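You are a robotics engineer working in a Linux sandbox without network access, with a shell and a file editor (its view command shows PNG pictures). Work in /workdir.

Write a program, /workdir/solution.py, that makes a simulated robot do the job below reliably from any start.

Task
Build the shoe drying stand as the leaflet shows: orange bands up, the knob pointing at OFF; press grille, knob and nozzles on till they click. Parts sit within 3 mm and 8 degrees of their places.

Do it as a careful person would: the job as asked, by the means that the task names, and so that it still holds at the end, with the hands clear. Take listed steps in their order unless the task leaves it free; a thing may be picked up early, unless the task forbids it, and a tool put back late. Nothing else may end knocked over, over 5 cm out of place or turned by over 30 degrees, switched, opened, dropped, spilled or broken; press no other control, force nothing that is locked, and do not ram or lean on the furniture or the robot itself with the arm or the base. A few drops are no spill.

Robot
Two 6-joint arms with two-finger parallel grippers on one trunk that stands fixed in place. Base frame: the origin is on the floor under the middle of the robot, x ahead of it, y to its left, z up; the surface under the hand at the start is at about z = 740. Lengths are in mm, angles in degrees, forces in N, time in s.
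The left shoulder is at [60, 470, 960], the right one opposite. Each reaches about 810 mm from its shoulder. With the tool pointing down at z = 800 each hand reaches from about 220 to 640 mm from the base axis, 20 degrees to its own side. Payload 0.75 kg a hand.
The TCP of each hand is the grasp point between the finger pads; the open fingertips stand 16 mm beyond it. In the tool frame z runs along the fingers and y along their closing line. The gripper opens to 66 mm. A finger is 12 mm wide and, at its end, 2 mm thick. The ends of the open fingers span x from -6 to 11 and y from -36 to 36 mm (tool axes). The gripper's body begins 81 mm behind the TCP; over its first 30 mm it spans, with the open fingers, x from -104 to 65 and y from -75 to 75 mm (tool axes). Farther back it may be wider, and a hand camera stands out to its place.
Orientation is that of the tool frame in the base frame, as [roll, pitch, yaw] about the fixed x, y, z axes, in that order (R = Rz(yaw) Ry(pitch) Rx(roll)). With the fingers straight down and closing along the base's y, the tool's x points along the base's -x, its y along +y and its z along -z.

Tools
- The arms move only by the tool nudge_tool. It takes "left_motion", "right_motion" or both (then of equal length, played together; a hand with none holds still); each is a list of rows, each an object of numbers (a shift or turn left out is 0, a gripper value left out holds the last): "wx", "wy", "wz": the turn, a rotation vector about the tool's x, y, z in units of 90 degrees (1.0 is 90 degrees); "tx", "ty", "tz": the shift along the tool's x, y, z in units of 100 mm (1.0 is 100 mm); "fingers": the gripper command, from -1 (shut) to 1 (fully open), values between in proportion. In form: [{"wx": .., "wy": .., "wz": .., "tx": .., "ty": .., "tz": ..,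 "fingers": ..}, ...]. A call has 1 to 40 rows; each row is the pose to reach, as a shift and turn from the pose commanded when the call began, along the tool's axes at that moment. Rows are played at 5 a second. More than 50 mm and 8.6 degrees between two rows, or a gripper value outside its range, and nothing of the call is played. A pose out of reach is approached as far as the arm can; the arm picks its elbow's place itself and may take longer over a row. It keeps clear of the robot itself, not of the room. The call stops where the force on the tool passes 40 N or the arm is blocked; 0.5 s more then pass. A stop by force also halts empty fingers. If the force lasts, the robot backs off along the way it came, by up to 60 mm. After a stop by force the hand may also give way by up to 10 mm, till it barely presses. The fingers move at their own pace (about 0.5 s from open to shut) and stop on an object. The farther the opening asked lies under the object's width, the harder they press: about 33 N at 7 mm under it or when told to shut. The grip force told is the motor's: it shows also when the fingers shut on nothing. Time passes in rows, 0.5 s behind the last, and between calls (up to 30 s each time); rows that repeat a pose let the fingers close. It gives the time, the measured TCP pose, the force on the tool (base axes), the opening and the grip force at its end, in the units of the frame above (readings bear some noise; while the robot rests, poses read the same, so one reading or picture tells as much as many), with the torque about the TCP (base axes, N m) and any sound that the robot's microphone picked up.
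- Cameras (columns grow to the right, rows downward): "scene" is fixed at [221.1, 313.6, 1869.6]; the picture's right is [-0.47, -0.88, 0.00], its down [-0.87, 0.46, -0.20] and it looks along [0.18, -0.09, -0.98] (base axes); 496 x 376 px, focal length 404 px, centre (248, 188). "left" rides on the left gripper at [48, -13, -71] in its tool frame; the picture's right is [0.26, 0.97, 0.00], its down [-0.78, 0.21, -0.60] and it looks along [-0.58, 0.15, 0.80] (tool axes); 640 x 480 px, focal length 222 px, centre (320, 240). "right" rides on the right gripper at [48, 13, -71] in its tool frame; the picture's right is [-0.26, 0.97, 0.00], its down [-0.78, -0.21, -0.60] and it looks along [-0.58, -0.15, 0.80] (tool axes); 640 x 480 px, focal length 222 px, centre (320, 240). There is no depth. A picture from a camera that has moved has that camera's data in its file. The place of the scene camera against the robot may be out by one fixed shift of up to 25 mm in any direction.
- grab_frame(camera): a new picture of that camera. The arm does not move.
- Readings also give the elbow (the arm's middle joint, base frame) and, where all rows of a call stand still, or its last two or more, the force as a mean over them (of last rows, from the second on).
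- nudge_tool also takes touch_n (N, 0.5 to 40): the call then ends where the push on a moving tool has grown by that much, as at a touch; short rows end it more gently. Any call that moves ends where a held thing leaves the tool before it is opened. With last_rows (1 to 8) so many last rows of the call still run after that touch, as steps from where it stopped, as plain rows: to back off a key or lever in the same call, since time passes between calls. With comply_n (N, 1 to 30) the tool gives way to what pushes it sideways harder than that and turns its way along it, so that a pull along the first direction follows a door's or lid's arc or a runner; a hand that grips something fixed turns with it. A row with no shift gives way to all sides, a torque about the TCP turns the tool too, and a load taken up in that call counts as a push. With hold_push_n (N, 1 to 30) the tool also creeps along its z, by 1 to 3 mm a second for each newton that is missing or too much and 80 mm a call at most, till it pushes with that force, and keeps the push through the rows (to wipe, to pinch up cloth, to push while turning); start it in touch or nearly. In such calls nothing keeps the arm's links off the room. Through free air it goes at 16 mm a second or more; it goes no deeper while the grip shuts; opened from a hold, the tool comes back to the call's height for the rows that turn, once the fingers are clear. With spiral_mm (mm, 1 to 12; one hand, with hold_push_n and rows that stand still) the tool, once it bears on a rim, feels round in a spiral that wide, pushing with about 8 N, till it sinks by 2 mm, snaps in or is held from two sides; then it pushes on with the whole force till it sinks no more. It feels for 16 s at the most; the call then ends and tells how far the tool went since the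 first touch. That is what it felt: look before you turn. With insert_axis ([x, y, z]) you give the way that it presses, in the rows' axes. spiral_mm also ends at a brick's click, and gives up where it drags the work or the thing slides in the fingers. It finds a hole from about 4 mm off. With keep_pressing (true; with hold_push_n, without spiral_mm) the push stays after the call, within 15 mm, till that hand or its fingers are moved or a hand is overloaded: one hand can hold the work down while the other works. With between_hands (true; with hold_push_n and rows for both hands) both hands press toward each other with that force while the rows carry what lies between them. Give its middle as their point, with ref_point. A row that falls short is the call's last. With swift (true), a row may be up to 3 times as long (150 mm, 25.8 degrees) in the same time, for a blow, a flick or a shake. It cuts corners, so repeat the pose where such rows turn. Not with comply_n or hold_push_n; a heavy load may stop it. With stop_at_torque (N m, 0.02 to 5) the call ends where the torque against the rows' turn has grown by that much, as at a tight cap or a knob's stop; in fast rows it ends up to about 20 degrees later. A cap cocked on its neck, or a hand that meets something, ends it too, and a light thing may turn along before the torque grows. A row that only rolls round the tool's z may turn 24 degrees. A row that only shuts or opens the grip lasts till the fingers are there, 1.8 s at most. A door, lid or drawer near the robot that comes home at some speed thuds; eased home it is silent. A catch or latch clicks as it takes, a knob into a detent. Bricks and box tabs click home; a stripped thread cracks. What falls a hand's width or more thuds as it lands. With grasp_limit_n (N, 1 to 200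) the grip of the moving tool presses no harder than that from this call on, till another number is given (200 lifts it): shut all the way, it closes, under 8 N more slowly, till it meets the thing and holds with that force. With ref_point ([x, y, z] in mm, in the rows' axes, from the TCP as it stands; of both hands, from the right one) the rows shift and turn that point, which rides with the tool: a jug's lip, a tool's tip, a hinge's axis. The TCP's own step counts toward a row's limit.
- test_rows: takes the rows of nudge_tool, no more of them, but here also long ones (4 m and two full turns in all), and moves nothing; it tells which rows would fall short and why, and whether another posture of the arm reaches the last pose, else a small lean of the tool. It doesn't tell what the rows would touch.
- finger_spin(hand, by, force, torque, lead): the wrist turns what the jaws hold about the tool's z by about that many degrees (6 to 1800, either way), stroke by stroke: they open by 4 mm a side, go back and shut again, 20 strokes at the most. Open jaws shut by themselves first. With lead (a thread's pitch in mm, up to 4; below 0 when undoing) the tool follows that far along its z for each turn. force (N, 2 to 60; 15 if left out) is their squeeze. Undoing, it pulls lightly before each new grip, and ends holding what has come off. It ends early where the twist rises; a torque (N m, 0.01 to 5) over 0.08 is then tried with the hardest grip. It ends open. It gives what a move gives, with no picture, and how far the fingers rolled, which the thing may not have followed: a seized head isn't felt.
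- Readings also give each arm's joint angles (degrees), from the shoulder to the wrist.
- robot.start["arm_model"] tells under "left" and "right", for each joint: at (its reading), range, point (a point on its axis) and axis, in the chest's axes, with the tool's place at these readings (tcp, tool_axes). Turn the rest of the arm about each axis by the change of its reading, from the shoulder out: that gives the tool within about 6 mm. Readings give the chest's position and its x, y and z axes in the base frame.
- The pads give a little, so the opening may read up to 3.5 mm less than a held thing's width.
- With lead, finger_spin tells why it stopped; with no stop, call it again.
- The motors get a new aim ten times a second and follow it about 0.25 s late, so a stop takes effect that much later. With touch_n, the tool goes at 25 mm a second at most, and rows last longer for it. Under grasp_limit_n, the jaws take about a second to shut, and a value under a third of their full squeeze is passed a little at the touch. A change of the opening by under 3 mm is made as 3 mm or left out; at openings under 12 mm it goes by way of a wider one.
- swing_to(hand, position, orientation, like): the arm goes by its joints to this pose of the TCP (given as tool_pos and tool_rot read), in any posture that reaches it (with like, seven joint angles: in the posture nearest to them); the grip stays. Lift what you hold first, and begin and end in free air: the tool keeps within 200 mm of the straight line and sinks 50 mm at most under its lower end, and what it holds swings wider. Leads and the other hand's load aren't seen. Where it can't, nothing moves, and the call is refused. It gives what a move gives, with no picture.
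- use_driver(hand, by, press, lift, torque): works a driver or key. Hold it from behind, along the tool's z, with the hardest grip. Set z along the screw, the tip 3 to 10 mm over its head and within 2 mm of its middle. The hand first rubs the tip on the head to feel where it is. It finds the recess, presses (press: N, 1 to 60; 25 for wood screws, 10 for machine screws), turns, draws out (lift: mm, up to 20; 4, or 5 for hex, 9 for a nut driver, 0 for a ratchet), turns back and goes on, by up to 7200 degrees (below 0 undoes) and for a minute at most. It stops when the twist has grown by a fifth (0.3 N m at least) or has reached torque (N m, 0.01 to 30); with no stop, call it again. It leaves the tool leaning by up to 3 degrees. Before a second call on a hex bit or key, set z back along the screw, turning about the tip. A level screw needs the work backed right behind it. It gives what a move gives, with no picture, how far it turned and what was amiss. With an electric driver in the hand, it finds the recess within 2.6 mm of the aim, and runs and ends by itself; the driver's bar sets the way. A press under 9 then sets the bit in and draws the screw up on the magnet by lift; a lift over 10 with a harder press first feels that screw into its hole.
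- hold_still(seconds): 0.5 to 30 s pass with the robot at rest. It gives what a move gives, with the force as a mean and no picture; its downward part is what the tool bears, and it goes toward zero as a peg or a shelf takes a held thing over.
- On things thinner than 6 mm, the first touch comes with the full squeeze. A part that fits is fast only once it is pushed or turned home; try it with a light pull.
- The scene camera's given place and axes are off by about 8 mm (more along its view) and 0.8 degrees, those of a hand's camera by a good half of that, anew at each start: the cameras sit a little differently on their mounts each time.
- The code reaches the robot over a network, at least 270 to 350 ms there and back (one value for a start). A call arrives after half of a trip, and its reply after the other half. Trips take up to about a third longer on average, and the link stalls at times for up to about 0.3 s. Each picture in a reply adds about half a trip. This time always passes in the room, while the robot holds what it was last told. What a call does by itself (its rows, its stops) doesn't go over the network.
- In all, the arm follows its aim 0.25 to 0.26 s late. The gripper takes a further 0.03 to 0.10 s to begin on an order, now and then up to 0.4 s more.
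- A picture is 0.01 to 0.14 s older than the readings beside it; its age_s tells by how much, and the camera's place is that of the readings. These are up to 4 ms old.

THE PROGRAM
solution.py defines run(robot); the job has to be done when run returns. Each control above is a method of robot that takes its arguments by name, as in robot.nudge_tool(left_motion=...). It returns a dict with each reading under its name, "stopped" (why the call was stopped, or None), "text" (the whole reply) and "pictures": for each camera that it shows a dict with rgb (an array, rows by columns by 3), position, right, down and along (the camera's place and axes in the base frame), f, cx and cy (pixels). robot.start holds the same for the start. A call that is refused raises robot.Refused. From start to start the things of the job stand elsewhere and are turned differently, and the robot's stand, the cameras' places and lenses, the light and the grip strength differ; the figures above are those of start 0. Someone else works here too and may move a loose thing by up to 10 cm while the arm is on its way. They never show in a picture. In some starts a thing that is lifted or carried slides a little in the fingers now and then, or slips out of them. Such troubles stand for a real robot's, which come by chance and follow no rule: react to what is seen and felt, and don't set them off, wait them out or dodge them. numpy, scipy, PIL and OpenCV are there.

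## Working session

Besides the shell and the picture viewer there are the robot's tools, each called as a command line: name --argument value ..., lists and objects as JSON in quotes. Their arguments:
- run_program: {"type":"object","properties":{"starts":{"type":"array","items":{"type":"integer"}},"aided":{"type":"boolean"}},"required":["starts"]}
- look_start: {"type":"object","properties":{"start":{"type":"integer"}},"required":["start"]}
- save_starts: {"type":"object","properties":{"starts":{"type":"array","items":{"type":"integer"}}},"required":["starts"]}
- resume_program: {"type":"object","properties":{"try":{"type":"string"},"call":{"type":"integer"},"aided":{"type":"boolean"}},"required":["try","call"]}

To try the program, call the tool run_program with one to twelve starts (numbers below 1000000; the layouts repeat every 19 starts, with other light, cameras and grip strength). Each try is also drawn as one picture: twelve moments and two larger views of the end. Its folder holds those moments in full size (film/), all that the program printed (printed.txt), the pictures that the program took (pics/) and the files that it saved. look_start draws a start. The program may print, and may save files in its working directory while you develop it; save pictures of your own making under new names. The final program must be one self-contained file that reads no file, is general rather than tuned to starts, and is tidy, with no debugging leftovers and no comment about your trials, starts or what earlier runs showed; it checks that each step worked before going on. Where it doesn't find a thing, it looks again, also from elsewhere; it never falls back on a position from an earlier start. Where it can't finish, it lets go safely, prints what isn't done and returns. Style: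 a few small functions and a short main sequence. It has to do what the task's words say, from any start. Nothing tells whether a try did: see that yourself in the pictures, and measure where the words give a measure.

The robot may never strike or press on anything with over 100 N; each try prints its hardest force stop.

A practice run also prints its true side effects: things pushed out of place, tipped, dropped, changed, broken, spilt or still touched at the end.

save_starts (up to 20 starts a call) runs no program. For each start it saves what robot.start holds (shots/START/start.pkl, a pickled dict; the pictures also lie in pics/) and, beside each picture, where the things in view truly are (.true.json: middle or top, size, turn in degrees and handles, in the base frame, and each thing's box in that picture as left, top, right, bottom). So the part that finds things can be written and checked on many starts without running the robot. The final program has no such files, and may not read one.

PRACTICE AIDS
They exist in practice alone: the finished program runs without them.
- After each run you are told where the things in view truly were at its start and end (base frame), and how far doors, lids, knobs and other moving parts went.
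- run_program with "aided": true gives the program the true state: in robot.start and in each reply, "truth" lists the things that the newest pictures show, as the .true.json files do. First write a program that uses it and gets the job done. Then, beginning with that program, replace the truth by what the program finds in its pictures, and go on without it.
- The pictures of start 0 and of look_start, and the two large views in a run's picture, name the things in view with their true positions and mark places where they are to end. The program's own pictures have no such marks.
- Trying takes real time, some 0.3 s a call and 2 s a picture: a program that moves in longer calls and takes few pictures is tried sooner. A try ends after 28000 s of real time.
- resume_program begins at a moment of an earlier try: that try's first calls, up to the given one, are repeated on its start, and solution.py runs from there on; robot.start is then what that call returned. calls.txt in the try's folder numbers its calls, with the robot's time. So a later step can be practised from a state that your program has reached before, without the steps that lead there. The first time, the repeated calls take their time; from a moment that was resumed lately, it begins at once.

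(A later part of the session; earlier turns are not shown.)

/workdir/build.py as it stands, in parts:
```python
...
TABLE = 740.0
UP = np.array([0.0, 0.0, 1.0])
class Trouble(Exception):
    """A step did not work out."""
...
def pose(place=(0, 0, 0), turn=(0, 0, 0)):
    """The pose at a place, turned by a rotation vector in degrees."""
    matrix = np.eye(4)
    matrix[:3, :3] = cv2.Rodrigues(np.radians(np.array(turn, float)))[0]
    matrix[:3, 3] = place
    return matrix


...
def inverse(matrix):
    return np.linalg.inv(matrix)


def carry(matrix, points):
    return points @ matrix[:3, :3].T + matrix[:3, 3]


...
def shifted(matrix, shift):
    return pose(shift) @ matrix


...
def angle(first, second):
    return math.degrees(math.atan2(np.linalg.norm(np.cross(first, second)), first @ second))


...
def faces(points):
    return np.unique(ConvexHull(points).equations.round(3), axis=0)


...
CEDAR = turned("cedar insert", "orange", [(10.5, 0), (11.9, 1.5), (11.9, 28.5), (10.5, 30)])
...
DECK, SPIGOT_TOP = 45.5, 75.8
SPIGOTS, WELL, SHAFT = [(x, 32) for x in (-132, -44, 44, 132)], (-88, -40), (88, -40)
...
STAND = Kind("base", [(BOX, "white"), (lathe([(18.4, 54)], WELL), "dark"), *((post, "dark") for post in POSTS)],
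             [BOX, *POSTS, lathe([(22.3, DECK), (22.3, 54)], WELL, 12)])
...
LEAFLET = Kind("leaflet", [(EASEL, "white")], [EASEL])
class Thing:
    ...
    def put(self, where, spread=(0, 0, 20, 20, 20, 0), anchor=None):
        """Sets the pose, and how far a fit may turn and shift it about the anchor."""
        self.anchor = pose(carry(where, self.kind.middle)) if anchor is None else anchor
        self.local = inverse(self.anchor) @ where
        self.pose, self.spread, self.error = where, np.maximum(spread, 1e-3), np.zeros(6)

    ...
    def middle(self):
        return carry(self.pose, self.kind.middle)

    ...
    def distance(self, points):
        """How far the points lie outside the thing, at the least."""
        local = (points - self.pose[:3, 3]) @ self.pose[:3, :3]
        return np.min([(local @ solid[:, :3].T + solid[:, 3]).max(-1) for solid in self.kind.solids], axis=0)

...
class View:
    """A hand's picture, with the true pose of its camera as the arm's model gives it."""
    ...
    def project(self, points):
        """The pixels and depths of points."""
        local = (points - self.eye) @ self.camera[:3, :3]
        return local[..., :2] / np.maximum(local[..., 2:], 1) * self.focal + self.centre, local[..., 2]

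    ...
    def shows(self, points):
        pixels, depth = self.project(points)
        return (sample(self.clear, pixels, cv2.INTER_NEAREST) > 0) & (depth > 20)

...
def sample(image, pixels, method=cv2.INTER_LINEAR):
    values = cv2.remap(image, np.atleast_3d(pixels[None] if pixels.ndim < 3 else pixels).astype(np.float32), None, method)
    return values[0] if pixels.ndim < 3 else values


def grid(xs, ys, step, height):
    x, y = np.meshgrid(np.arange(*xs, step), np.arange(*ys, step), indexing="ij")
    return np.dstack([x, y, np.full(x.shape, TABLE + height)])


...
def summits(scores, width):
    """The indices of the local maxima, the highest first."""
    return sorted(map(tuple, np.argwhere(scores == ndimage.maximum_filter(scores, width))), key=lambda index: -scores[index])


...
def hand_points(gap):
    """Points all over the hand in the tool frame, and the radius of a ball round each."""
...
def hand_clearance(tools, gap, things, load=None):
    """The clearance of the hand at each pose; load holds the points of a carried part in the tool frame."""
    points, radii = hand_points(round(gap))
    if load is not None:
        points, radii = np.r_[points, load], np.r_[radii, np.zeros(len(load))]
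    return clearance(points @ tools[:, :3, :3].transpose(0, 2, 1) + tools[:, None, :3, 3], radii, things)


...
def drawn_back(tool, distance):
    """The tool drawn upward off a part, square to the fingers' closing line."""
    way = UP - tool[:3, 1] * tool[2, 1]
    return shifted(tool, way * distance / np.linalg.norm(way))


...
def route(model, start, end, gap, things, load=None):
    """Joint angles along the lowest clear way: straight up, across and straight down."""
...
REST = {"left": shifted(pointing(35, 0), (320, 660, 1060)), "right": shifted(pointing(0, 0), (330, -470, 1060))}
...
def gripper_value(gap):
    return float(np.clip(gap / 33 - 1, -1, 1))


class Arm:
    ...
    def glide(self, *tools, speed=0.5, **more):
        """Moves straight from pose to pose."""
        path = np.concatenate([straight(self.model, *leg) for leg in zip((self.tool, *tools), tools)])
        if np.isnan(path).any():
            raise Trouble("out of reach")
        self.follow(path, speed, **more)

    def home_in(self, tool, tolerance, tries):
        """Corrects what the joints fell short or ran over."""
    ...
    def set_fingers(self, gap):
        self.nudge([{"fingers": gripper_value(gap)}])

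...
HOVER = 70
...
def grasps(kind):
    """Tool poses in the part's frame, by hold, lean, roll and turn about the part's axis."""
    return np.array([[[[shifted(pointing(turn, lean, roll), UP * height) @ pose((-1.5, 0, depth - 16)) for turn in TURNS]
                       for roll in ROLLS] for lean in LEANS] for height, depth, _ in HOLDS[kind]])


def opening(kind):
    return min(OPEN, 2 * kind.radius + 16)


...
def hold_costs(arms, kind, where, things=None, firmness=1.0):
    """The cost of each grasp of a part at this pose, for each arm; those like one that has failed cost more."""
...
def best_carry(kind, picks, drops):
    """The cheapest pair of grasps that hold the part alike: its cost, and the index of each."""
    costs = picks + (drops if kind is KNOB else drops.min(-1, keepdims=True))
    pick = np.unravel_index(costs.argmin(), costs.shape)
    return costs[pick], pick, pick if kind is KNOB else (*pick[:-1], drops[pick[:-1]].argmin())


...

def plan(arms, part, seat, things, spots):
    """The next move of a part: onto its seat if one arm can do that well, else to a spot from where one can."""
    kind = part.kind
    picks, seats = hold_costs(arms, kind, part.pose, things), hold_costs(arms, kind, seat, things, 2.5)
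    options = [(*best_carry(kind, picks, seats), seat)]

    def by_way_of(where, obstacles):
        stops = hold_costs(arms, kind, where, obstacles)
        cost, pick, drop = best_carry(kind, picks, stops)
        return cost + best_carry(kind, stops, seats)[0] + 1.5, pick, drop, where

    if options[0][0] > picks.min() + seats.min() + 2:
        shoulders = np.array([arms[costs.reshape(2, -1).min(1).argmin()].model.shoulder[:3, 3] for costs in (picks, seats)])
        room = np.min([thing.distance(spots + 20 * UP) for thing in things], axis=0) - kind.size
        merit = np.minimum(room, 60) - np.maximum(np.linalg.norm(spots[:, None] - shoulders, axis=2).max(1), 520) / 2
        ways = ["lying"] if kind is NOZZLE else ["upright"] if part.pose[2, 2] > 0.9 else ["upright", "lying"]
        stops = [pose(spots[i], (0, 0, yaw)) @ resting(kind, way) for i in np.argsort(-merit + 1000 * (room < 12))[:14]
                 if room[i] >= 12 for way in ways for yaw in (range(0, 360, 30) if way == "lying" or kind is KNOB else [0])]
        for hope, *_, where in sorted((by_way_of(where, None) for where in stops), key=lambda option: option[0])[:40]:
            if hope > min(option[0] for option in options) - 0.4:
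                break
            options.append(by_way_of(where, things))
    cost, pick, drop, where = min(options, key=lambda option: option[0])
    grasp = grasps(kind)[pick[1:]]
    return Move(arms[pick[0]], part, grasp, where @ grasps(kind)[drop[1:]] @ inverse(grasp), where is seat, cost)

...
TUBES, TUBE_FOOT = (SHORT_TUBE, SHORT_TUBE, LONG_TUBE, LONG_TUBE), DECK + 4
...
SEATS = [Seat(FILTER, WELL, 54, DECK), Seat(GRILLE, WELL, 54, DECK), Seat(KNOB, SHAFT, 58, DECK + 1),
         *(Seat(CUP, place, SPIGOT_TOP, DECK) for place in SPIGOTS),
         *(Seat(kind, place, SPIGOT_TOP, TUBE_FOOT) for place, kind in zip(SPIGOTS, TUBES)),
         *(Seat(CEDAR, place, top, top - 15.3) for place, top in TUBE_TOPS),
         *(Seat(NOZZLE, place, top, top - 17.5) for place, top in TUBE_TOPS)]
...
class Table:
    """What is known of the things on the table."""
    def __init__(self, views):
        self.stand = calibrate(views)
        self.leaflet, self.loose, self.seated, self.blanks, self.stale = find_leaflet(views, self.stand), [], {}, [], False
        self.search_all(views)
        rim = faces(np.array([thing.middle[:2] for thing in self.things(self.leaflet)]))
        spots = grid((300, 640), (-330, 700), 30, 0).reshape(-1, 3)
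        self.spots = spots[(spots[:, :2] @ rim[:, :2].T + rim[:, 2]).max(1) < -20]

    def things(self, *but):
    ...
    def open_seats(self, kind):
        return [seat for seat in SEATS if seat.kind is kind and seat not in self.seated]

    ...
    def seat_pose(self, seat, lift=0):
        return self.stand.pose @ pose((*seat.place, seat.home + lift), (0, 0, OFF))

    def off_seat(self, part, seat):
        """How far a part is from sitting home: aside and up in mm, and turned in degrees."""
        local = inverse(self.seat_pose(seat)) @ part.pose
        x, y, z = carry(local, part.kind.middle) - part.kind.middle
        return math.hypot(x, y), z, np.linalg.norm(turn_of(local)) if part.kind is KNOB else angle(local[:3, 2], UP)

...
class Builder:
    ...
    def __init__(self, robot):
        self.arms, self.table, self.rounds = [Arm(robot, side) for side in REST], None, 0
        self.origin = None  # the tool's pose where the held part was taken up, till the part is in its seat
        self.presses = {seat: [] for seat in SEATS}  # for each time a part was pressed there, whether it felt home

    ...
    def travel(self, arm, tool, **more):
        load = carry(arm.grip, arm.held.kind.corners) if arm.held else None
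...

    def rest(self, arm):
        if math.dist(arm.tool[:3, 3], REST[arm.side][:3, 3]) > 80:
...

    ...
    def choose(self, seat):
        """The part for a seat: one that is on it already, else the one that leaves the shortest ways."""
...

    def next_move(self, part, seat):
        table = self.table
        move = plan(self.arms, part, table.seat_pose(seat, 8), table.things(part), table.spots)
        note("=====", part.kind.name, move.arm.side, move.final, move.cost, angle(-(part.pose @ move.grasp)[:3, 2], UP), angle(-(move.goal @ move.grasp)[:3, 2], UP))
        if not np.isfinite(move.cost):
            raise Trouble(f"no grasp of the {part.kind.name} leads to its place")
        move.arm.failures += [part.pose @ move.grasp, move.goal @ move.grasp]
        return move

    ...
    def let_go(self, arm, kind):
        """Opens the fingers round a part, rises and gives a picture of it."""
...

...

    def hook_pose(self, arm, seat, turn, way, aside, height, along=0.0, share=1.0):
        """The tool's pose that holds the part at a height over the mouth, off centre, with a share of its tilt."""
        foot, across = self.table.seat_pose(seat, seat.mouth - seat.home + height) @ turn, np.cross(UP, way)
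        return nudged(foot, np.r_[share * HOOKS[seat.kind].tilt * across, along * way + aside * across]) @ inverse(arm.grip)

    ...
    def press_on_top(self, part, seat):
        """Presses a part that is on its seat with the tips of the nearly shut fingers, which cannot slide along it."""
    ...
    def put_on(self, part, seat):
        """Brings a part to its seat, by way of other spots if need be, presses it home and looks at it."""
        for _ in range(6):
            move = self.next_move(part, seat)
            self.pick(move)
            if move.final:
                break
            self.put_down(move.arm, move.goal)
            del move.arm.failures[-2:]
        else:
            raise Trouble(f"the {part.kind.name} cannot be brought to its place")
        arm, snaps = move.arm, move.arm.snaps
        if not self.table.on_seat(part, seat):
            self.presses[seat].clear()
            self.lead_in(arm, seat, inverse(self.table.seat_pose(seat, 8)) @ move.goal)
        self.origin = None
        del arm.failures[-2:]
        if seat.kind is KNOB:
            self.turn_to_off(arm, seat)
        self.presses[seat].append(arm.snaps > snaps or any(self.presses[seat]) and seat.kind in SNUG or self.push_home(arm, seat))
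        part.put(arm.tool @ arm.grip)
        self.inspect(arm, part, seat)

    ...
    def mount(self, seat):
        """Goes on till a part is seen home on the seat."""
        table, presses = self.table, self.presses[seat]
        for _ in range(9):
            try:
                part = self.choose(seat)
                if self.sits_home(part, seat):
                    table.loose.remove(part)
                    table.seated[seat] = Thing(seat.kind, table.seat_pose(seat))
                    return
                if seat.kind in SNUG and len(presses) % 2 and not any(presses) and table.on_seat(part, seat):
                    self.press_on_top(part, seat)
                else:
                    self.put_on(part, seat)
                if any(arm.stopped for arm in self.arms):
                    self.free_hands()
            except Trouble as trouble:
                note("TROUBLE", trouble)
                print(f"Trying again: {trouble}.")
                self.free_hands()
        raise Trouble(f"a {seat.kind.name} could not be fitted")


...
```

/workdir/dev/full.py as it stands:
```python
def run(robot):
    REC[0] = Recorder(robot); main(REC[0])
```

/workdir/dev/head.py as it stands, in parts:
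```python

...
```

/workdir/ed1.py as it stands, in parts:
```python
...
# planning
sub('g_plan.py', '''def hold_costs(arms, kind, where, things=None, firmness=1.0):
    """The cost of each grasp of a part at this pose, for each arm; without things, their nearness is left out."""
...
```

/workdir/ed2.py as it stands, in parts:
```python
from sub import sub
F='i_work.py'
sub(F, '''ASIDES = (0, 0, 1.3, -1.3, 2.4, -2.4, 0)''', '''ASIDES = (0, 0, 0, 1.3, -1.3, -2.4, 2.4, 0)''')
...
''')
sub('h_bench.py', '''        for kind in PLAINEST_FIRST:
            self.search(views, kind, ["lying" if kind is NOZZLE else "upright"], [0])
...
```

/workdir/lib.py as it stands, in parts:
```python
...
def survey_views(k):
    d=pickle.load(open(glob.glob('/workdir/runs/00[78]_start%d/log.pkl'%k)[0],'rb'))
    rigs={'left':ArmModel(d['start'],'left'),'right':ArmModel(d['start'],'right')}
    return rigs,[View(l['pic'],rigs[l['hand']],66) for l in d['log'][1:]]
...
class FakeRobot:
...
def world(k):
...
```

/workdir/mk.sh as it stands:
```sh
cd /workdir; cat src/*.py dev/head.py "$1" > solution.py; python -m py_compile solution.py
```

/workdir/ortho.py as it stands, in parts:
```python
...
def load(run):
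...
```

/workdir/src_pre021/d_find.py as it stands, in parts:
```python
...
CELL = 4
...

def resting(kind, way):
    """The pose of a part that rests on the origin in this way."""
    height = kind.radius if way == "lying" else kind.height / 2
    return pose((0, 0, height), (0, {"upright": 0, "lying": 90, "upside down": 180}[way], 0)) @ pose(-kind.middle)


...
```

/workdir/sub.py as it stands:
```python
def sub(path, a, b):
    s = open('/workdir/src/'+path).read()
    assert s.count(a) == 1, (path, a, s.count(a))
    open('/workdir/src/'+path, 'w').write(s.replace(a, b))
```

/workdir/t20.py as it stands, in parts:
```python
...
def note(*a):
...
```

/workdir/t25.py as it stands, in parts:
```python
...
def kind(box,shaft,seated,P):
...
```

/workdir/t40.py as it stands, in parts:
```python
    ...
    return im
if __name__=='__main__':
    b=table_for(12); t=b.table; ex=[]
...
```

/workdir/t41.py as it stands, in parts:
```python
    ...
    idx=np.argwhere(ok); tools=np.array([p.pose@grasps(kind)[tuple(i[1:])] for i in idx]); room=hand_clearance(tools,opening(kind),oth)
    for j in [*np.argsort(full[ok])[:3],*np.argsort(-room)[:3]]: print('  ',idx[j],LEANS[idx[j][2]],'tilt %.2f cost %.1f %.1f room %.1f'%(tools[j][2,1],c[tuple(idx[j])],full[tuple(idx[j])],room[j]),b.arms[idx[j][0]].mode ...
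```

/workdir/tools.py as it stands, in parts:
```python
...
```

View /tmp/a.png

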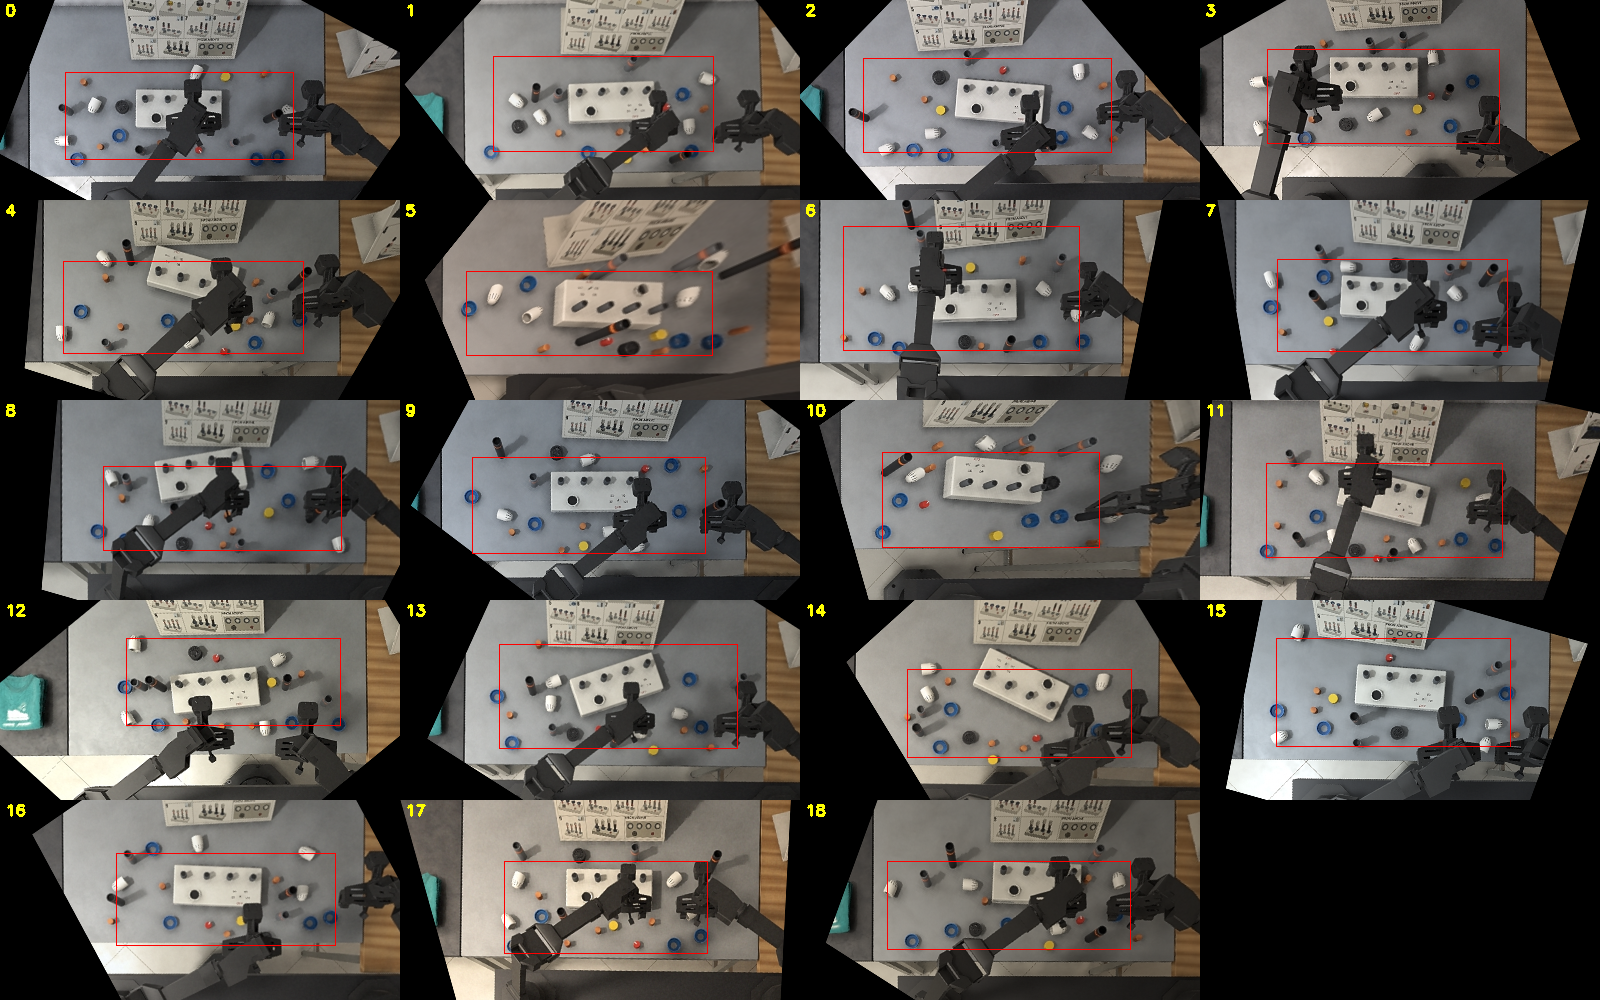

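```bash
cd /workdir; python - <<'EOF'
import pickle
for k in range(19):
    s=pickle.load(open(f'shots/{k}/start.pkl','rb')); print(k,s['left_tool_pos'],s['right_tool_pos'])
EOF
```

```text
0 [344.0, 236.6, 1035.4] [345.5, -71.2, 1029.4]
1 [341.1, 88.2, 968.9] [314.3, -160.1, 1037.5]
2 [313.1, 164.2, 1038.9] [394.8, -132.9, 969.3]
3 [391.4, 374.9, 1075.5] [281.4, -61.7, 1057.4]
4 [302.2, 183.8, 1080.8] [339.6, -95.7, 1038.3]
5 [330.4, 124.0, 1047.7] [258.3, -129.5, 1100.9]
6 [407.0, 433.4, 1036.2] [352.4, -12.4, 967.6]
7 [324.9, 138.9, 1062.4] [278.5, -75.3, 1060.4]
8 [328.7, 127.3, 1009.5] [311.3, -166.3, 1050.6]
9 [321.4, 147.2, 1063.1] [327.1, -131.8, 1020.4]
10 [374.8, 183.6, 1004.8] [335.5, -107.7, 1017.5]
11 [414.7, 359.6, 1083.8] [351.4, -28.5, 1012.3]
12 [341.0, 88.1, 1014.0] [306.0, -176.5, 1076.3]
13 [329.3, 125.2, 999.7] [306.0, -176.9, 1078.1]
14 [266.7, 111.4, 1073.1] [337.5, -97.9, 970.3]
15 [265.0, 115.9, 1086.7] [275.0, -87.2, 1070.5]
16 [284.4, 48.2, 1050.5] [422.9, -279.4, 1011.2]
17 [338.5, 97.7, 969.7] [328.1, -128.8, 1015.7]
18 [339.3, 94.9, 1027.7] [330.3, -123.2, 1033.1]
```

```bash
cd /workdir; cat > ed3.py <<'EOF'
from sub import sub
F='i_work.py'
sub('h_bench.py','''        rim = faces(np.array([thing.middle[:2] for thing in self.things(self.leaflet)]))
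        spots = grid((300, 640), (-330, 700), 30, 0).reshape(-1, 3)
        self.spots = spots[(spots[:, :2] @ rim[:, :2].T + rim[:, 2]).max(1) < -20]
''','''        places = np.array([thing.middle for thing in self.things(self.leaflet)])
        self.spots = grid(*zip(places.min(0)[:2] + 20, places.max(0)[:2] - 20), 30, 0).reshape(-1, 3)
        self.stand_home = self.stand.middle
''')
sub('g_plan.py','''def plan(arms, part, seat, things, spots):
    """The next move of a part: onto its seat if one arm can do that well, else to a spot from where one can."""
''','''def plan(arms, part, seat, things, spots, direct=True):
    """The next move of a part: onto its seat if one arm may and can do that well, else to a spot from where one can."""
''')
sub('g_plan.py','''    options = [(*best_carry(kind, picks, seats), seat)]''','''    options = [(*best_carry(kind, picks, seats + (0 if direct else np.inf)), seat)]''')
s=open('src/g_plan.py').read()
s+='''

def blockers(arms, part, fixed, others):
    """The other parts that lie in the way of the part's best grasp, if no grasp among them is nearly as good."""
    bare = hold_costs(arms, part.kind, part.pose, fixed)
    if hold_costs(arms, part.kind, part.pose, fixed + others).min() <= bare.min() + 6:
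        return []
    points, radii = hand_points(round(opening(part.kind)))
    points = carry(part.pose @ grasps(part.kind)[np.unravel_index(bare.argmin(), bare.shape)[1:]], points)
    return [other for other in others if (other.distance(points) - radii).min() < 10]


def touching(stand, things):
    return [thing for thing in things if stand.distance(carry(thing.pose, thing.kind.corners)).min() < 15]


def better_stand(arms, stand, home, leaflet, parts):
    """The base at a place close to its home where it does not shut a part in; None if it may stay."""
    def trouble(place, part):
        return min(hold_costs(arms, part.kind, part.pose, [place, leaflet]).min(), 30)

    def total(place):
        return sum(trouble(place, part) for part in hard) + 2 * len(touching(place, parts)) + math.dist(place.middle, home) / 20

    costs = {part: trouble(stand, part) for part in parts}
    if max(costs.values()) < 13:
        return None
    hard = [part for part in parts if costs[part] > 5]
    shifts = [(x, y, 0) for x, y in product(range(-39, 40, 13), repeat=2) if math.hypot(x, y) < 42]
    places = [Thing(STAND, shifted(stand.pose, home - stand.middle + shift)) for shift in shifts]
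    best = min((place for place in places if not touching(place, [leaflet])), key=total, default=stand)
    note("better stand", best.middle - stand.middle, total(best), total(stand))
    return best if total(best) < total(stand) - 6 else None
'''
open('src/g_plan.py','w').write(s)
sub(F,'''    def next_move(self, part, seat):
        table = self.table
        move = plan(self.arms, part, table.seat_pose(seat, 8), table.things(part), table.spots)
''','''    def next_move(self, part, seat, spots, direct=True):
        move = plan(self.arms, part, self.table.seat_pose(seat, 8), self.table.things(part), spots, direct)
''')
sub(F,'''            move = self.next_move(part, seat)
''','''            move = self.next_move(part, seat, self.table.spots)
''')
sub(F,'''    def hook_pose(''','''    def set_aside(self, part, thing, distance):
        """Moves a part to a spot at this distance from the thing, at the least."""
        table = self.table
        seat = min(table.open_seats(part.kind), key=lambda seat: table.off_seat(part, seat)[0])
        move = self.next_move(part, seat, table.spots[thing.distance(table.spots + 20 * UP) > distance], direct=False)
        self.pick(move)
        self.put_down(move.arm, move.goal)
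        del move.arm.failures[-2:]

    def slide_base(self, goal):
        """Draws the base along the table by an inner spigot, which is as big as a cedar insert."""
        stand, handles = self.table.stand, [pose((*place, DECK)) for place in SPIGOTS[1:3]]
        costs = np.array([sum(hold_costs(self.arms, CEDAR, place.pose @ handle, [place, *self.table.things(stand)])
                              for place in (stand, goal)) for handle in handles])
        handle, side, *index = np.unravel_index(costs.argmin(), costs.shape)
        if np.isinf(costs.min()):
            raise Trouble("the base cannot be slid")
        arm, grasp = self.arms[side], handles[handle] @ grasps(CEDAR)[tuple(index)]
        note("slide", arm.side, costs.min(), angle(-grasp[:3, 2], UP))
        self.rest(self.arms[1 - side])
        self.travel(arm, drawn_back(stand.pose @ grasp, HOVER), fingers=gripper_value(opening(CEDAR)))
        self.table.stale = True
        for place in (stand, goal):
            arm.glide(place.pose @ grasp, speed=0.2)
            arm.home_in(place.pose @ grasp, 2, 3)
            arm.set_fingers(0)
        note("slid", (arm.tool - goal.pose @ grasp)[:3, 3], arm.gap)
        stand.put(goal.pose)
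        self.let_go(arm, CEDAR)

    def make_room(self, part):
        """Moves one thing that shuts in this part, or the base if it shuts in any; tells whether there was such a thing."""
        table, goal = self.table, None
        if self.moved.count(table.stand) < 2 and not any(seat.kind in TUBES for seat in table.seated):
            goal = better_stand(self.arms, table.stand, table.stand_home, table.leaflet, [other for other in table.loose if other.pose[2, 3] < TABLE + 35])
        if goal:
            things = [*touching(goal, table.loose), table.stand]
        else:
            things = blockers(self.arms, part, table.things(*table.loose), [other for other in table.loose if other is not part])
        for thing in things:
            if self.moved.count(thing) < 2:
                self.moved.append(thing)
                if thing is table.stand:
                    self.slide_base(goal)
                else:
                    self.set_aside(thing, goal or part, 45 if goal else 130)
                return True
        return False

    def hook_pose(''')
sub(F,'''        self.origin = None  # the tool's pose''','''        self.moved = []  # the things that were moved out of the way, once for each time
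        self.origin = None  # the tool's pose''')
sub(F,'''                    self.press_on_top(part, seat)
                else:
''','''                    self.press_on_top(part, seat)
                elif not self.make_room(part):
''')
sub(F,"for _ in range(9):","for _ in range(12):")
EOF
python ed3.py; cat > t8.py <<'EOF'
# planner simulation on surveyed worlds
from lib import *
import build as B
class Sim(Builder):
    o=''
    def pick(self,m):
        t=self.table; kind=m.part.kind; part=m.part; b=self; a=m.part.pose@m.grasp; g=m.goal@m.grasp
        room=hand_clearance(a[None],opening(kind),t.things(m.part))[0]
        self.o+=' %s%s%s%s'%(kind.name[:3],m.arm.side[0].upper(),'' if m.final else '>','(%.0f,r%.0f)'%(m.cost,room) if m.cost>5 or room<7 else '')
        if m.cost>7 or room<6:
            pc=hold_costs(b.arms,kind,part.pose,t.things(part)); free=hold_costs(b.arms,kind,part.pose); early=hold_costs(b.arms,kind,part.pose,[t.stand,t.leaflet])
            print('   ',kind.name,part.middle[:2].round(),'to',carry(m.goal,kind.middle)[:2].round(),'cost %.1f pick %.1f bare %.1f free %.1f'%(m.cost,pc.min(),early.min(),free.min()),'lean %.0f'%angle(-a[:3,2],UP),'tilt %.2f'%a[2,1],'room %.1f'%room,[x.kind.name for x in t.things(part) if hand_clearance(a[None],opening(kind),[x])[0]<=room+1 and room<12][:3],'drop room %.1f'%hand_clearance(g[None],opening(kind),t.things(part))[0])
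        route(m.arm.model,REST[m.arm.side],shifted(a,UP*HOVER),66,t.things())
        route(m.arm.model,a,shifted(g,UP*45),2*kind.radius,t.things(part),carry(inverse(m.grasp),kind.corners))
        self.part=part
    def put_down(self,arm,where): self.part.put(where)
    def slide_base(self,goal):
        self.o+=' BASE%s'%(goal.middle-self.table.stand.middle).round(); self.table.stand.put(goal.pose)
def table_for(k):
    arms,T=world(k); t=Table.__new__(Table); t.stand=[x for x in T if x.kind is STAND][0]; t.leaflet=[x for x in T if x.kind is LEAFLET][0]
    t.loose=[x for x in T if x.kind not in(STAND,LEAFLET)]; t.seated={}; t.stale=False; t.blanks=[]; t.stand_home=t.stand.middle
    places = np.array([thing.middle for thing in t.things(t.leaflet)])
    t.spots = grid(*zip(places.min(0)[:2] + 20, places.max(0)[:2] - 20), 30, 0).reshape(-1, 3)
    b=Sim(FakeRobot(k)); b.arms=arms; b.table=t; return b
if __name__=='__main__':
  for k in map(int,sys.argv[1:]):
    b=table_for(k); t=b.table; t0=time.time()
    for seat in SEATS:
        part=b.choose(seat)
        try:
            while b.make_room(part): b.o+='*'; part=b.choose(seat)
            for rep in range(4):
                m=b.next_move(part,seat,t.spots); m.arm.failures.clear(); b.pick(m); m.part.put(m.goal)
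                if m.final: break
        except Trouble as e: b.o+='[!!%s %s]'%(str(e)[:20],part.middle[:2].round())
        t.loose.remove(part); t.seated[seat]=Thing(seat.kind,t.seat_pose(seat))
    print(k,'%.0fs'%(time.time()-t0),b.o,flush=True)
EOF
python t8.py 12 | cut -c1-300
```

```text
    filter [585. -97.] to [ 479. -132.] cost 32.1 pick 0.2 bare 0.2 free 0.2 lean 21 tilt 0.00 room 20.8 [] drop room 13.3
    filter [ 479. -132.] to [462. 208.] cost 30.0 pick 0.0 bare 0.0 free 0.0 lean 48 tilt 0.00 room 1.2 ['base'] drop room 9.8
    knob [685. 126.] to [659. 468.] cost 8.6 pick 4.6 bare 4.6 free 3.0 lean 42 tilt 0.00 room 14.2 [] drop room 13.3
    nozzle [ 676. -126.] to [ 419. -222.] cost 16.9 pick 11.5 bare 11.5 free 8.4 lean 30 tilt 0.50 room 15.9 [] drop room 40.0
12 124s  cedL>* BASE[-39.   0.   0.]* lonR>* filR>(32,r21) filL(30,r1) griL knoL>(9,r14) knoL driL driL driR driR shoL shoR> shoL lonL lonR cedL cedL cedL cedR nozL nozL> nozL nozR nozR>(17,r16) nozR
```

```bash
cd /workdir; cat > t55.py <<'EOF'
from lib import *
def edge_profile(views, limit):
    points, total, count = grid((170, limit), (-200, 600), 4, 0), 0, 50
    for view in views:
        pixels, depth = view.project(points)
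        seen = (sample(view.clear, pixels, cv2.INTER_NEAREST) > 0) & (depth > 20)
        colours, seen = sample(view.rgb, pixels), seen[2:] & seen[:-2]
        total = total + (np.minimum(abs(colours[2:] - colours[:-2]).sum(2), 40) * seen).sum(1)
        count = count + seen.sum(1)
    return points[1:-1, 0, 0], total / count
ims=[]
for k in range(19):
    arms,T=world(k); d=pickle.load(open(glob.glob('/workdir/runs/00[78]_start%d/log.pkl'%k)[0],'rb')); M={a.side:a.model for a in arms}
    V=[View(l['pic'],M[l['hand']],66) for l in d['log'][1:]]
    xmin=min(x.middle[0] for x in T); xs,p=edge_profile(V,xmin+60)
    print(k,'xmin %.0f'%xmin,[(int(xs[i[0]]),round(float(p[i]),1)) for i in summits(p,7)[:4]],'median %.1f'%np.median(p))
EOF
python t55.py
```

```text
0 xmin 264 [(198, 36.5), (290, 22.2), (310, 20.3), (250, 13.2)] median 13.0
1 xmin 294 [(250, 37.2), (314, 17.1), (174, 16.3), (290, 16.2)] median 13.8
2 xmin 290 [(250, 35.9), (330, 21.3), (214, 15.2), (282, 14.5)] median 14.1
3 xmin 327 [(302, 37.9), (354, 17.7), (238, 17.1), (202, 13.3)] median 13.5
4 xmin 286 [(250, 37.6), (222, 16.9), (290, 16.0), (334, 14.9)] median 14.0
5 xmin 278 [(202, 35.7), (298, 22.1), (330, 19.2), (174, 14.1)] median 14.9
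6 xmin 300 [(250, 36.0), (302, 21.4), (174, 18.4), (214, 16.1)] median 15.8
7 xmin 296 [(250, 37.6), (222, 15.7), (286, 14.0), (306, 13.9)] median 12.0
8 xmin 298 [(250, 37.1), (350, 16.4), (290, 16.3), (214, 16.2)] median 14.1
9 xmin 286 [(250, 36.8), (286, 19.9), (218, 15.5), (322, 14.4)] median 12.9
10 xmin 312 [(302, 37.0), (238, 16.8), (210, 14.0), (174, 11.9)] median 11.8
11 xmin 270 [(202, 35.4), (326, 23.4), (286, 19.9)] median 14.8
12 xmin 399 [(298, 37.9), (426, 21.2), (442, 21.0), (242, 16.3)] median 12.1
13 xmin 307 [(250, 37.2), (362, 20.7), (218, 16.3), (174, 14.7)] median 12.6
14 xmin 272 [(246, 36.5), (326, 19.8), (214, 16.9)] median 15.8
15 xmin 314 [(250, 37.2), (218, 17.8), (342, 17.8), (286, 17.4)] median 14.0
16 xmin 316 [(302, 36.7), (354, 17.6), (226, 14.6), (242, 14.0)] median 12.5
17 xmin 287 [(250, 37.8), (286, 18.8), (306, 18.0), (214, 15.1)] median 14.2
18 xmin 301 [(250, 36.8), (354, 20.2), (222, 17.7), (286, 16.2)] median 12.9
```

```bash
cd /workdir; cat > ed4.py <<'EOF'
from sub import sub
sub('d_find.py','''def resting(kind, way):''','''def find_edge(views, limit):
    """How far ahead of the robot the table begins: the farthest line before the limit at which all views change colour."""
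    points, total, count = grid((170, limit), (-200, 600), CELL, 0), 0, 50
    for view in views:
        colours, seen = sample(view.rgb, view.project(points)[0]), view.shows(points)
        seen = seen[2:] & seen[:-2]
        total = total + (np.minimum(abs(colours[2:] - colours[:-2]).sum(2), 40) * seen).sum(1)
        count = count + seen.sum(1)
    return points[1:-1, 0, 0][total / count > 0.8 * (total / count).max()].max()


def resting(kind, way):''')
sub('h_bench.py','''        places = np.array([thing.middle for thing in self.things(self.leaflet)])
        self.spots = grid(*zip(places.min(0)[:2] + 20, places.max(0)[:2] - 20), 30, 0).reshape(-1, 3)
''','''        x, y, _ = np.transpose([thing.middle for thing in self.things(self.leaflet)])
        self.spots = grid((find_edge(views, x.min() + 20) + 60, x.max()), (y.min() + 20, y.max() - 20), 30, 0).reshape(-1, 3)
''')
EOF
python ed4.py; python - <<'EOF'
s=open('/workdir/t8.py').read()
s=s.replace('''    t.spots = grid(*zip(places.min(0)[:2] + 20, places.max(0)[:2] - 20), 30, 0).reshape(-1, 3)
''','''    x,y,_=places.T; edge=200 if k in (0,5,11) else 300 if k in (3,10,12,16) else 250
    t.spots = grid((edge + 64, x.max()), (y.min() + 20, y.max() - 20), 30, 0).reshape(-1, 3)
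''')
open('/workdir/t8.py','w').write(s)
s=open('/workdir/t55.py').read()
s=s.replace("'median %.1f'%np.median(p))","find_edge(V,xmin+20))")
open('/workdir/t55.py','w').write(s)
EOF
(python t55.py | awk '{printf "%s:%s ",$1,$NF}' > /tmp/o3.txt; python t8.py 0 1 2 3 4 5 6 7 8 9 > /tmp/o1.txt 2>&1 ) & sleep 3; python t8.py 12 10 11 13 14 15 16 17 18 > /tmp/o2.txt 2>&1; wait; cat /tmp/o3.txt; echo; cat /tmp/o1.txt /tmp/o2.txt | cut -c1-260
```

```text
Still running in the background as job /tmp/bash_jobs.1000/42a1ff5a848c (pid 7128).
```

```bash
cat /tmp/bash_jobs.1000/42a1ff5a848c/stdout /tmp/bash_jobs.1000/42a1ff5a848c/stderr | cut -c1-260
```

```text
0:202.0 1:250.0 2:250.0 3:302.0 4:250.0 5:202.0 6:250.0 7:250.0 8:250.0 9:250.0 10:302.0 11:202.0 12:302.0 13:250.0 14:250.0 15:250.0 16:302.0 17:250.0 18:250.0 
0 71s  filL griL knoL driL driL driL driL shoL shoL lonL lonL cedL cedL cedL cedR> cedL nozL nozL nozL(3,r7) nozR
1 66s  filL griL knoR> knoL driL driL driR> driL driR shoL shoL(5,r15) lonL lonL cedL cedL cedL cedR nozL nozL nozR nozR
2 64s  filL griL knoL driL driL driL driL shoL shoL lonL lonL cedL cedL cedR> cedL cedR> cedL nozL nozL nozR> nozL nozR
    nozzle [649.  47.] to [394. 602.] cost 13.8 pick 9.5 bare 8.4 free 5.4 lean 46 tilt 0.17 room 3.5 ['base', 'long tube'] drop room 40.0
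3 59s  filL griL knoL driL driL driL driR> driL shoL shoL lonL lonL cedL cedL cedL cedR> cedL nozL nozL nozL nozL>(14,r4) nozL
4 55s  filL griL knoL driR> driL driL driL driL shoL shoL lonR> lonL lonL cedL cedR> cedL cedL cedL nozR nozL> nozL nozL nozL
5 92s  filL griL knoL driR driL driL driL shoR shoL lonR> lonL lonL cedR cedL cedL cedL nozR>(7,r19) nozL nozL nozL nozL
6 72s  filL griL knoL driL driL driL driL shoL shoR> shoL lonL lonL cedL cedL cedL cedL nozL nozL nozR> nozL nozR> nozL
    nozzle [625. 377.] to [344. 601.] cost 9.3 pick 5.6 bare 5.6 free 0.1 lean 18 tilt 0.00 room 2.7 ['base'] drop room 40.0
7 67s  filL griL knoL driL driL driL driR> driL shoL shoL lonL lonR cedL cedL cedR> cedL cedR> cedL nozL nozL>(9,r3) nozL nozL nozR
8 67s  filR> filL griL knoL driL driL driR> driL driR> driL shoL shoL lonL lonR> lonL cedL cedL cedL cedL nozL nozL nozR> nozL nozR> nozL
    knob [608.  23.] to [314. -21.] cost 9.6 pick 6.3 bare 6.2 free 2.3 lean 51 tilt 0.00 room 11.0 ['base', 'drip cup'] drop room 11.2
    nozzle [642. 247.] to [344. 609.] cost 9.8 pick 6.7 bare 4.4 free 0.4 lean 29 tilt 0.17 room 5.0 ['base'] drop room 23.5
9 79s  filL griL knoR>(10,r11) knoL driL driL driR> driL driL shoL shoL lonL lonR> lonL cedL cedL cedL cedR> cedL nozL nozL>(10,r5) nozL nozL nozL
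    knob [685. 126.] to [364. 138.] cost 8.0 pick 4.6 bare 4.6 free 3.0 lean 42 tilt 0.00 room 14.2 [] drop room 15.6
    nozzle [ 676. -126.] to [ 364. -162.] cost 16.9 pick 11.5 bare 11.5 free 8.4 lean 30 tilt 0.50 room 15.9 [] drop room 40.0
12 140s  cedL>* BASE[-39.   0.   0.]* lonR>* filR> filL griL knoL>(8,r14) knoL driL driL driR> driL driR shoL shoR> shoL lonL lonR cedL cedL cedL cedR nozL nozL> nozL nozR nozR>(17,r16) nozR
    short tube [668. -33.] to [364.   3.] cost 7.9 pick 4.6 bare 4.6 free 4.6 lean 57 tilt 0.00 room 40.0 [] drop room 16.5
    cedar insert [671. 120.] to [516. 220.] cost 7.7 pick 5.9 bare 3.7 free 1.3 lean 33 tilt 0.00 room 4.5 ['base'] drop room 8.1
    nozzle [692. 280.] to [364. 123.] cost 9.6 pick 5.7 bare 5.7 free 2.3 lean 22 tilt 0.34 room 7.0 ['base', 'knob'] drop room 40.0
10 65s  filL griL knoL driL driL driL driL shoR>(8,r40) shoL shoL lonL lonL cedL cedL(8,r5) cedL cedL nozR nozR> nozL nozL>(10,r7) nozL nozL
11 80s  filR> filL griL knoL driL driL driL driR> driL shoL shoR> shoL lonL lonL cedL cedL cedL cedL nozL nozL> nozL nozL nozR> nozL
13 66s  filL griL knoL> knoL driL driL driR> driL driR>(6,r14) driL shoL shoR> shoL lonL lonL cedL cedL cedL cedR>(6,r40) cedL nozL nozL nozL nozR
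14 60s  filL griL knoL> knoL driR driR> driL driL driL shoL shoL lonL lonL cedL cedL cedL cedL nozR nozR> nozL nozL nozL
15 63s  filL griL knoL driL driL driL driR> driL shoL shoR> shoL lonL lonL cedL cedL cedL cedR> cedL nozL nozL>(6,r23) nozL nozR> nozL nozR
    nozzle [686. 190.] to [554. 157.] cost 10.3 pick 6.9 bare 4.2 free 2.3 lean 29 tilt -0.17 room 8.2 ['nozzle'] drop room 12.7
16 68s  filL griL knoL driL driL driR> driL driR shoL shoL lonL lonR cedL cedL cedL cedR nozL nozL(10,r8) nozR nozR> nozR
17 71s  filL griL knoL driL driL driL driR shoL shoL lonL lonR cedL cedL cedL cedL nozL nozL nozR>(6,r18) nozL nozR
18 54s  filL griL knoR driL driL driL driR shoL shoR> shoL lonL lonR cedL cedL cedR> cedL cedR nozL nozL nozR nozR
```

```bash
cd /workdir; bash mk.sh dev/full.py; cp -r src src_021; python -m pyflakes solution.py 2>/dev/null | head
```

```text
(no output)
```

run_program --starts '[31,20]'

```text
start 31: the program ran to its end; ended at 1596 s after 621 calls; force stops 0; side effects: none; picture: runs/021_start31/film.png
truly, at the start (base frame, mm): drying stand base middle [550.0, 125.0, 778.0], turned -84.0 degrees; drip cup middle [417.0, 361.0, 747.0], turned 145.0 degrees; short air tube middle [503.0, -308.0, 782.0], turned 29.0 degrees; cedar insert middle [409.0, 103.0, 755.0], turned 118.0 degrees; drip cup middle [421.0, -177.0, 747.0], turned -55.0 degrees; short air tube middle [572.0, 421.0, 782.0], turned -36.0 degrees; cedar insert middle [430.0, 245.0, 755.0], turned 87.0 degrees; drip cup middle [571.0, 495.0, 747.0], turned 19.0 degrees; long air tube middle [569.0, -152.0, 805.0], turned 178.0 degrees; cedar insert middle [615.0, -215.0, 755.0], turned 136.0 degrees; drip cup middle [414.0, -363.0, 747.0], turned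 -65.0 degrees; long air tube middle [568.0, 343.0, 805.0], turned -15.0 degrees; cedar insert middle [410.0, -16.0, 755.0], turned -93.0 degrees; air filter middle [585.0, -97.0, 749.0], turned -74.0 degrees; air nozzle middle [447.0, 480.0, 761.0], turned 28.0 degrees; air nozzle middle [745.0, 448.0, 761.0], turned -4.0 degrees
truly, at the end (base frame, mm): drying stand base middle [522.0, 129.0, 778.0], turned -76.0 degrees; drip cup middle [542.0, 180.0, 793.0], turned 159.0 degrees; short air tube middle [542.0, 179.0, 832.0], turned 52.0 degrees; drip cup middle [563.0, 95.0, 793.0], turned 10.0 degrees; short air tube middle [521.0, 265.0, 832.0], turned 52.0 degrees; drip cup middle [520.0, 265.0, 793.0], turned 65.0 degrees; long air tube middle [585.0, 9.0, 855.0], turned -94.0 degrees; cedar insert middle [584.0, 9.0, 919.0], turned -139.0 degrees; drip cup middle [584.0, 9.0, 793.0], turned 75.0 degrees; long air tube middle [563.0, 94.0, 855.0], turned 15.0 degrees; air filter middle [462.0, 204.0, 795.0], turned -103.0 degrees; air nozzle middle [521.0, 265.0, 885.0], turned 102.0 degrees; air nozzle middle [542.0, 179.0, 885.0], turned 178.0 degrees; air nozzle middle [564.0, 95.0, 931.0], turned -155.0 degrees; air nozzle middle [585.0, 9.0, 930.0], turned -129.0 degrees; filter grille middle [461.0, 205.0, 798.0], turned 51.0 degrees
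Trying again: the nozzle is not where it was.
The stand is built.

start 20: the program ran to its end; ended at 1323 s after 500 calls; force stops 0; side effects: none; picture: runs/021_start20/film.png
truly, at the start (base frame, mm): drying stand base middle [525.0, 140.0, 778.0], turned -89.0 degrees; drip cup middle [334.0, 626.0, 747.0], turned -149.0 degrees; short air tube middle [674.0, 64.0, 782.0], turned 48.0 degrees; cedar insert middle [406.0, 352.0, 755.0], turned 61.0 degrees; drip cup middle [559.0, -155.0, 747.0], turned -91.0 degrees; short air tube middle [550.0, 355.0, 782.0], turned 125.0 degrees; cedar insert middle [407.0, 106.0, 755.0], turned -161.0 degrees; drip cup middle [327.0, 236.0, 747.0], turned -109.0 degrees; long air tube middle [294.0, -112.0, 805.0], turned 98.0 degrees; cedar insert middle [336.0, 3.0, 755.0], turned -63.0 degrees; drip cup middle [327.0, -185.0, 747.0], turned 28.0 degrees; long air tube middle [552.0, 443.0, 805.0], turned -166.0 degrees; cedar insert middle [497.0, -237.0, 755.0], turned 123.0 degrees; air filter middle [300.0, 79.0, 749.0], turned 102.0 degrees; air nozzle middle [468.0, 421.0, 761.0], turned -148.0 degrees; air nozzle middle [536.0, 516.0, 761.0], turned -131.0 degrees
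truly, at the end (base frame, mm): drying stand base middle [525.0, 140.0, 778.0], turned -89.0 degrees; drip cup middle [553.0, 273.0, 793.0], turned 144.0 degrees; short air tube middle [556.0, 184.0, 832.0], turned 123.0 degrees; drip cup middle [557.0, 97.0, 793.0], turned -69.0 degrees; short air tube middle [554.0, 272.0, 832.0], turned -69.0 degrees; drip cup middle [556.0, 184.0, 793.0], turned -59.0 degrees; long air tube middle [560.0, 8.0, 855.0], turned -178.0 degrees; cedar insert middle [557.0, 97.0, 919.0], turned -17.0 degrees; drip cup middle [560.0, 8.0, 793.0], turned -60.0 degrees; long air tube middle [557.0, 97.0, 855.0], turned -95.0 degrees; cedar insert middle [560.0, 8.0, 919.0], turned 75.0 degrees; air filter middle [484.0, 227.0, 795.0], turned 69.0 degrees; air nozzle middle [556.0, 184.0, 886.0], turned 153.0 degrees; air nozzle middle [554.0, 272.0, 888.0], turned 81.0 degrees; air nozzle middle [560.0, 9.0, 930.0], turned -161.0 degrees; air nozzle middle [558.0, 97.0, 931.0], turned -151.0 degrees
Trying again: the nozzle is not where it was.
The stand is built.
```

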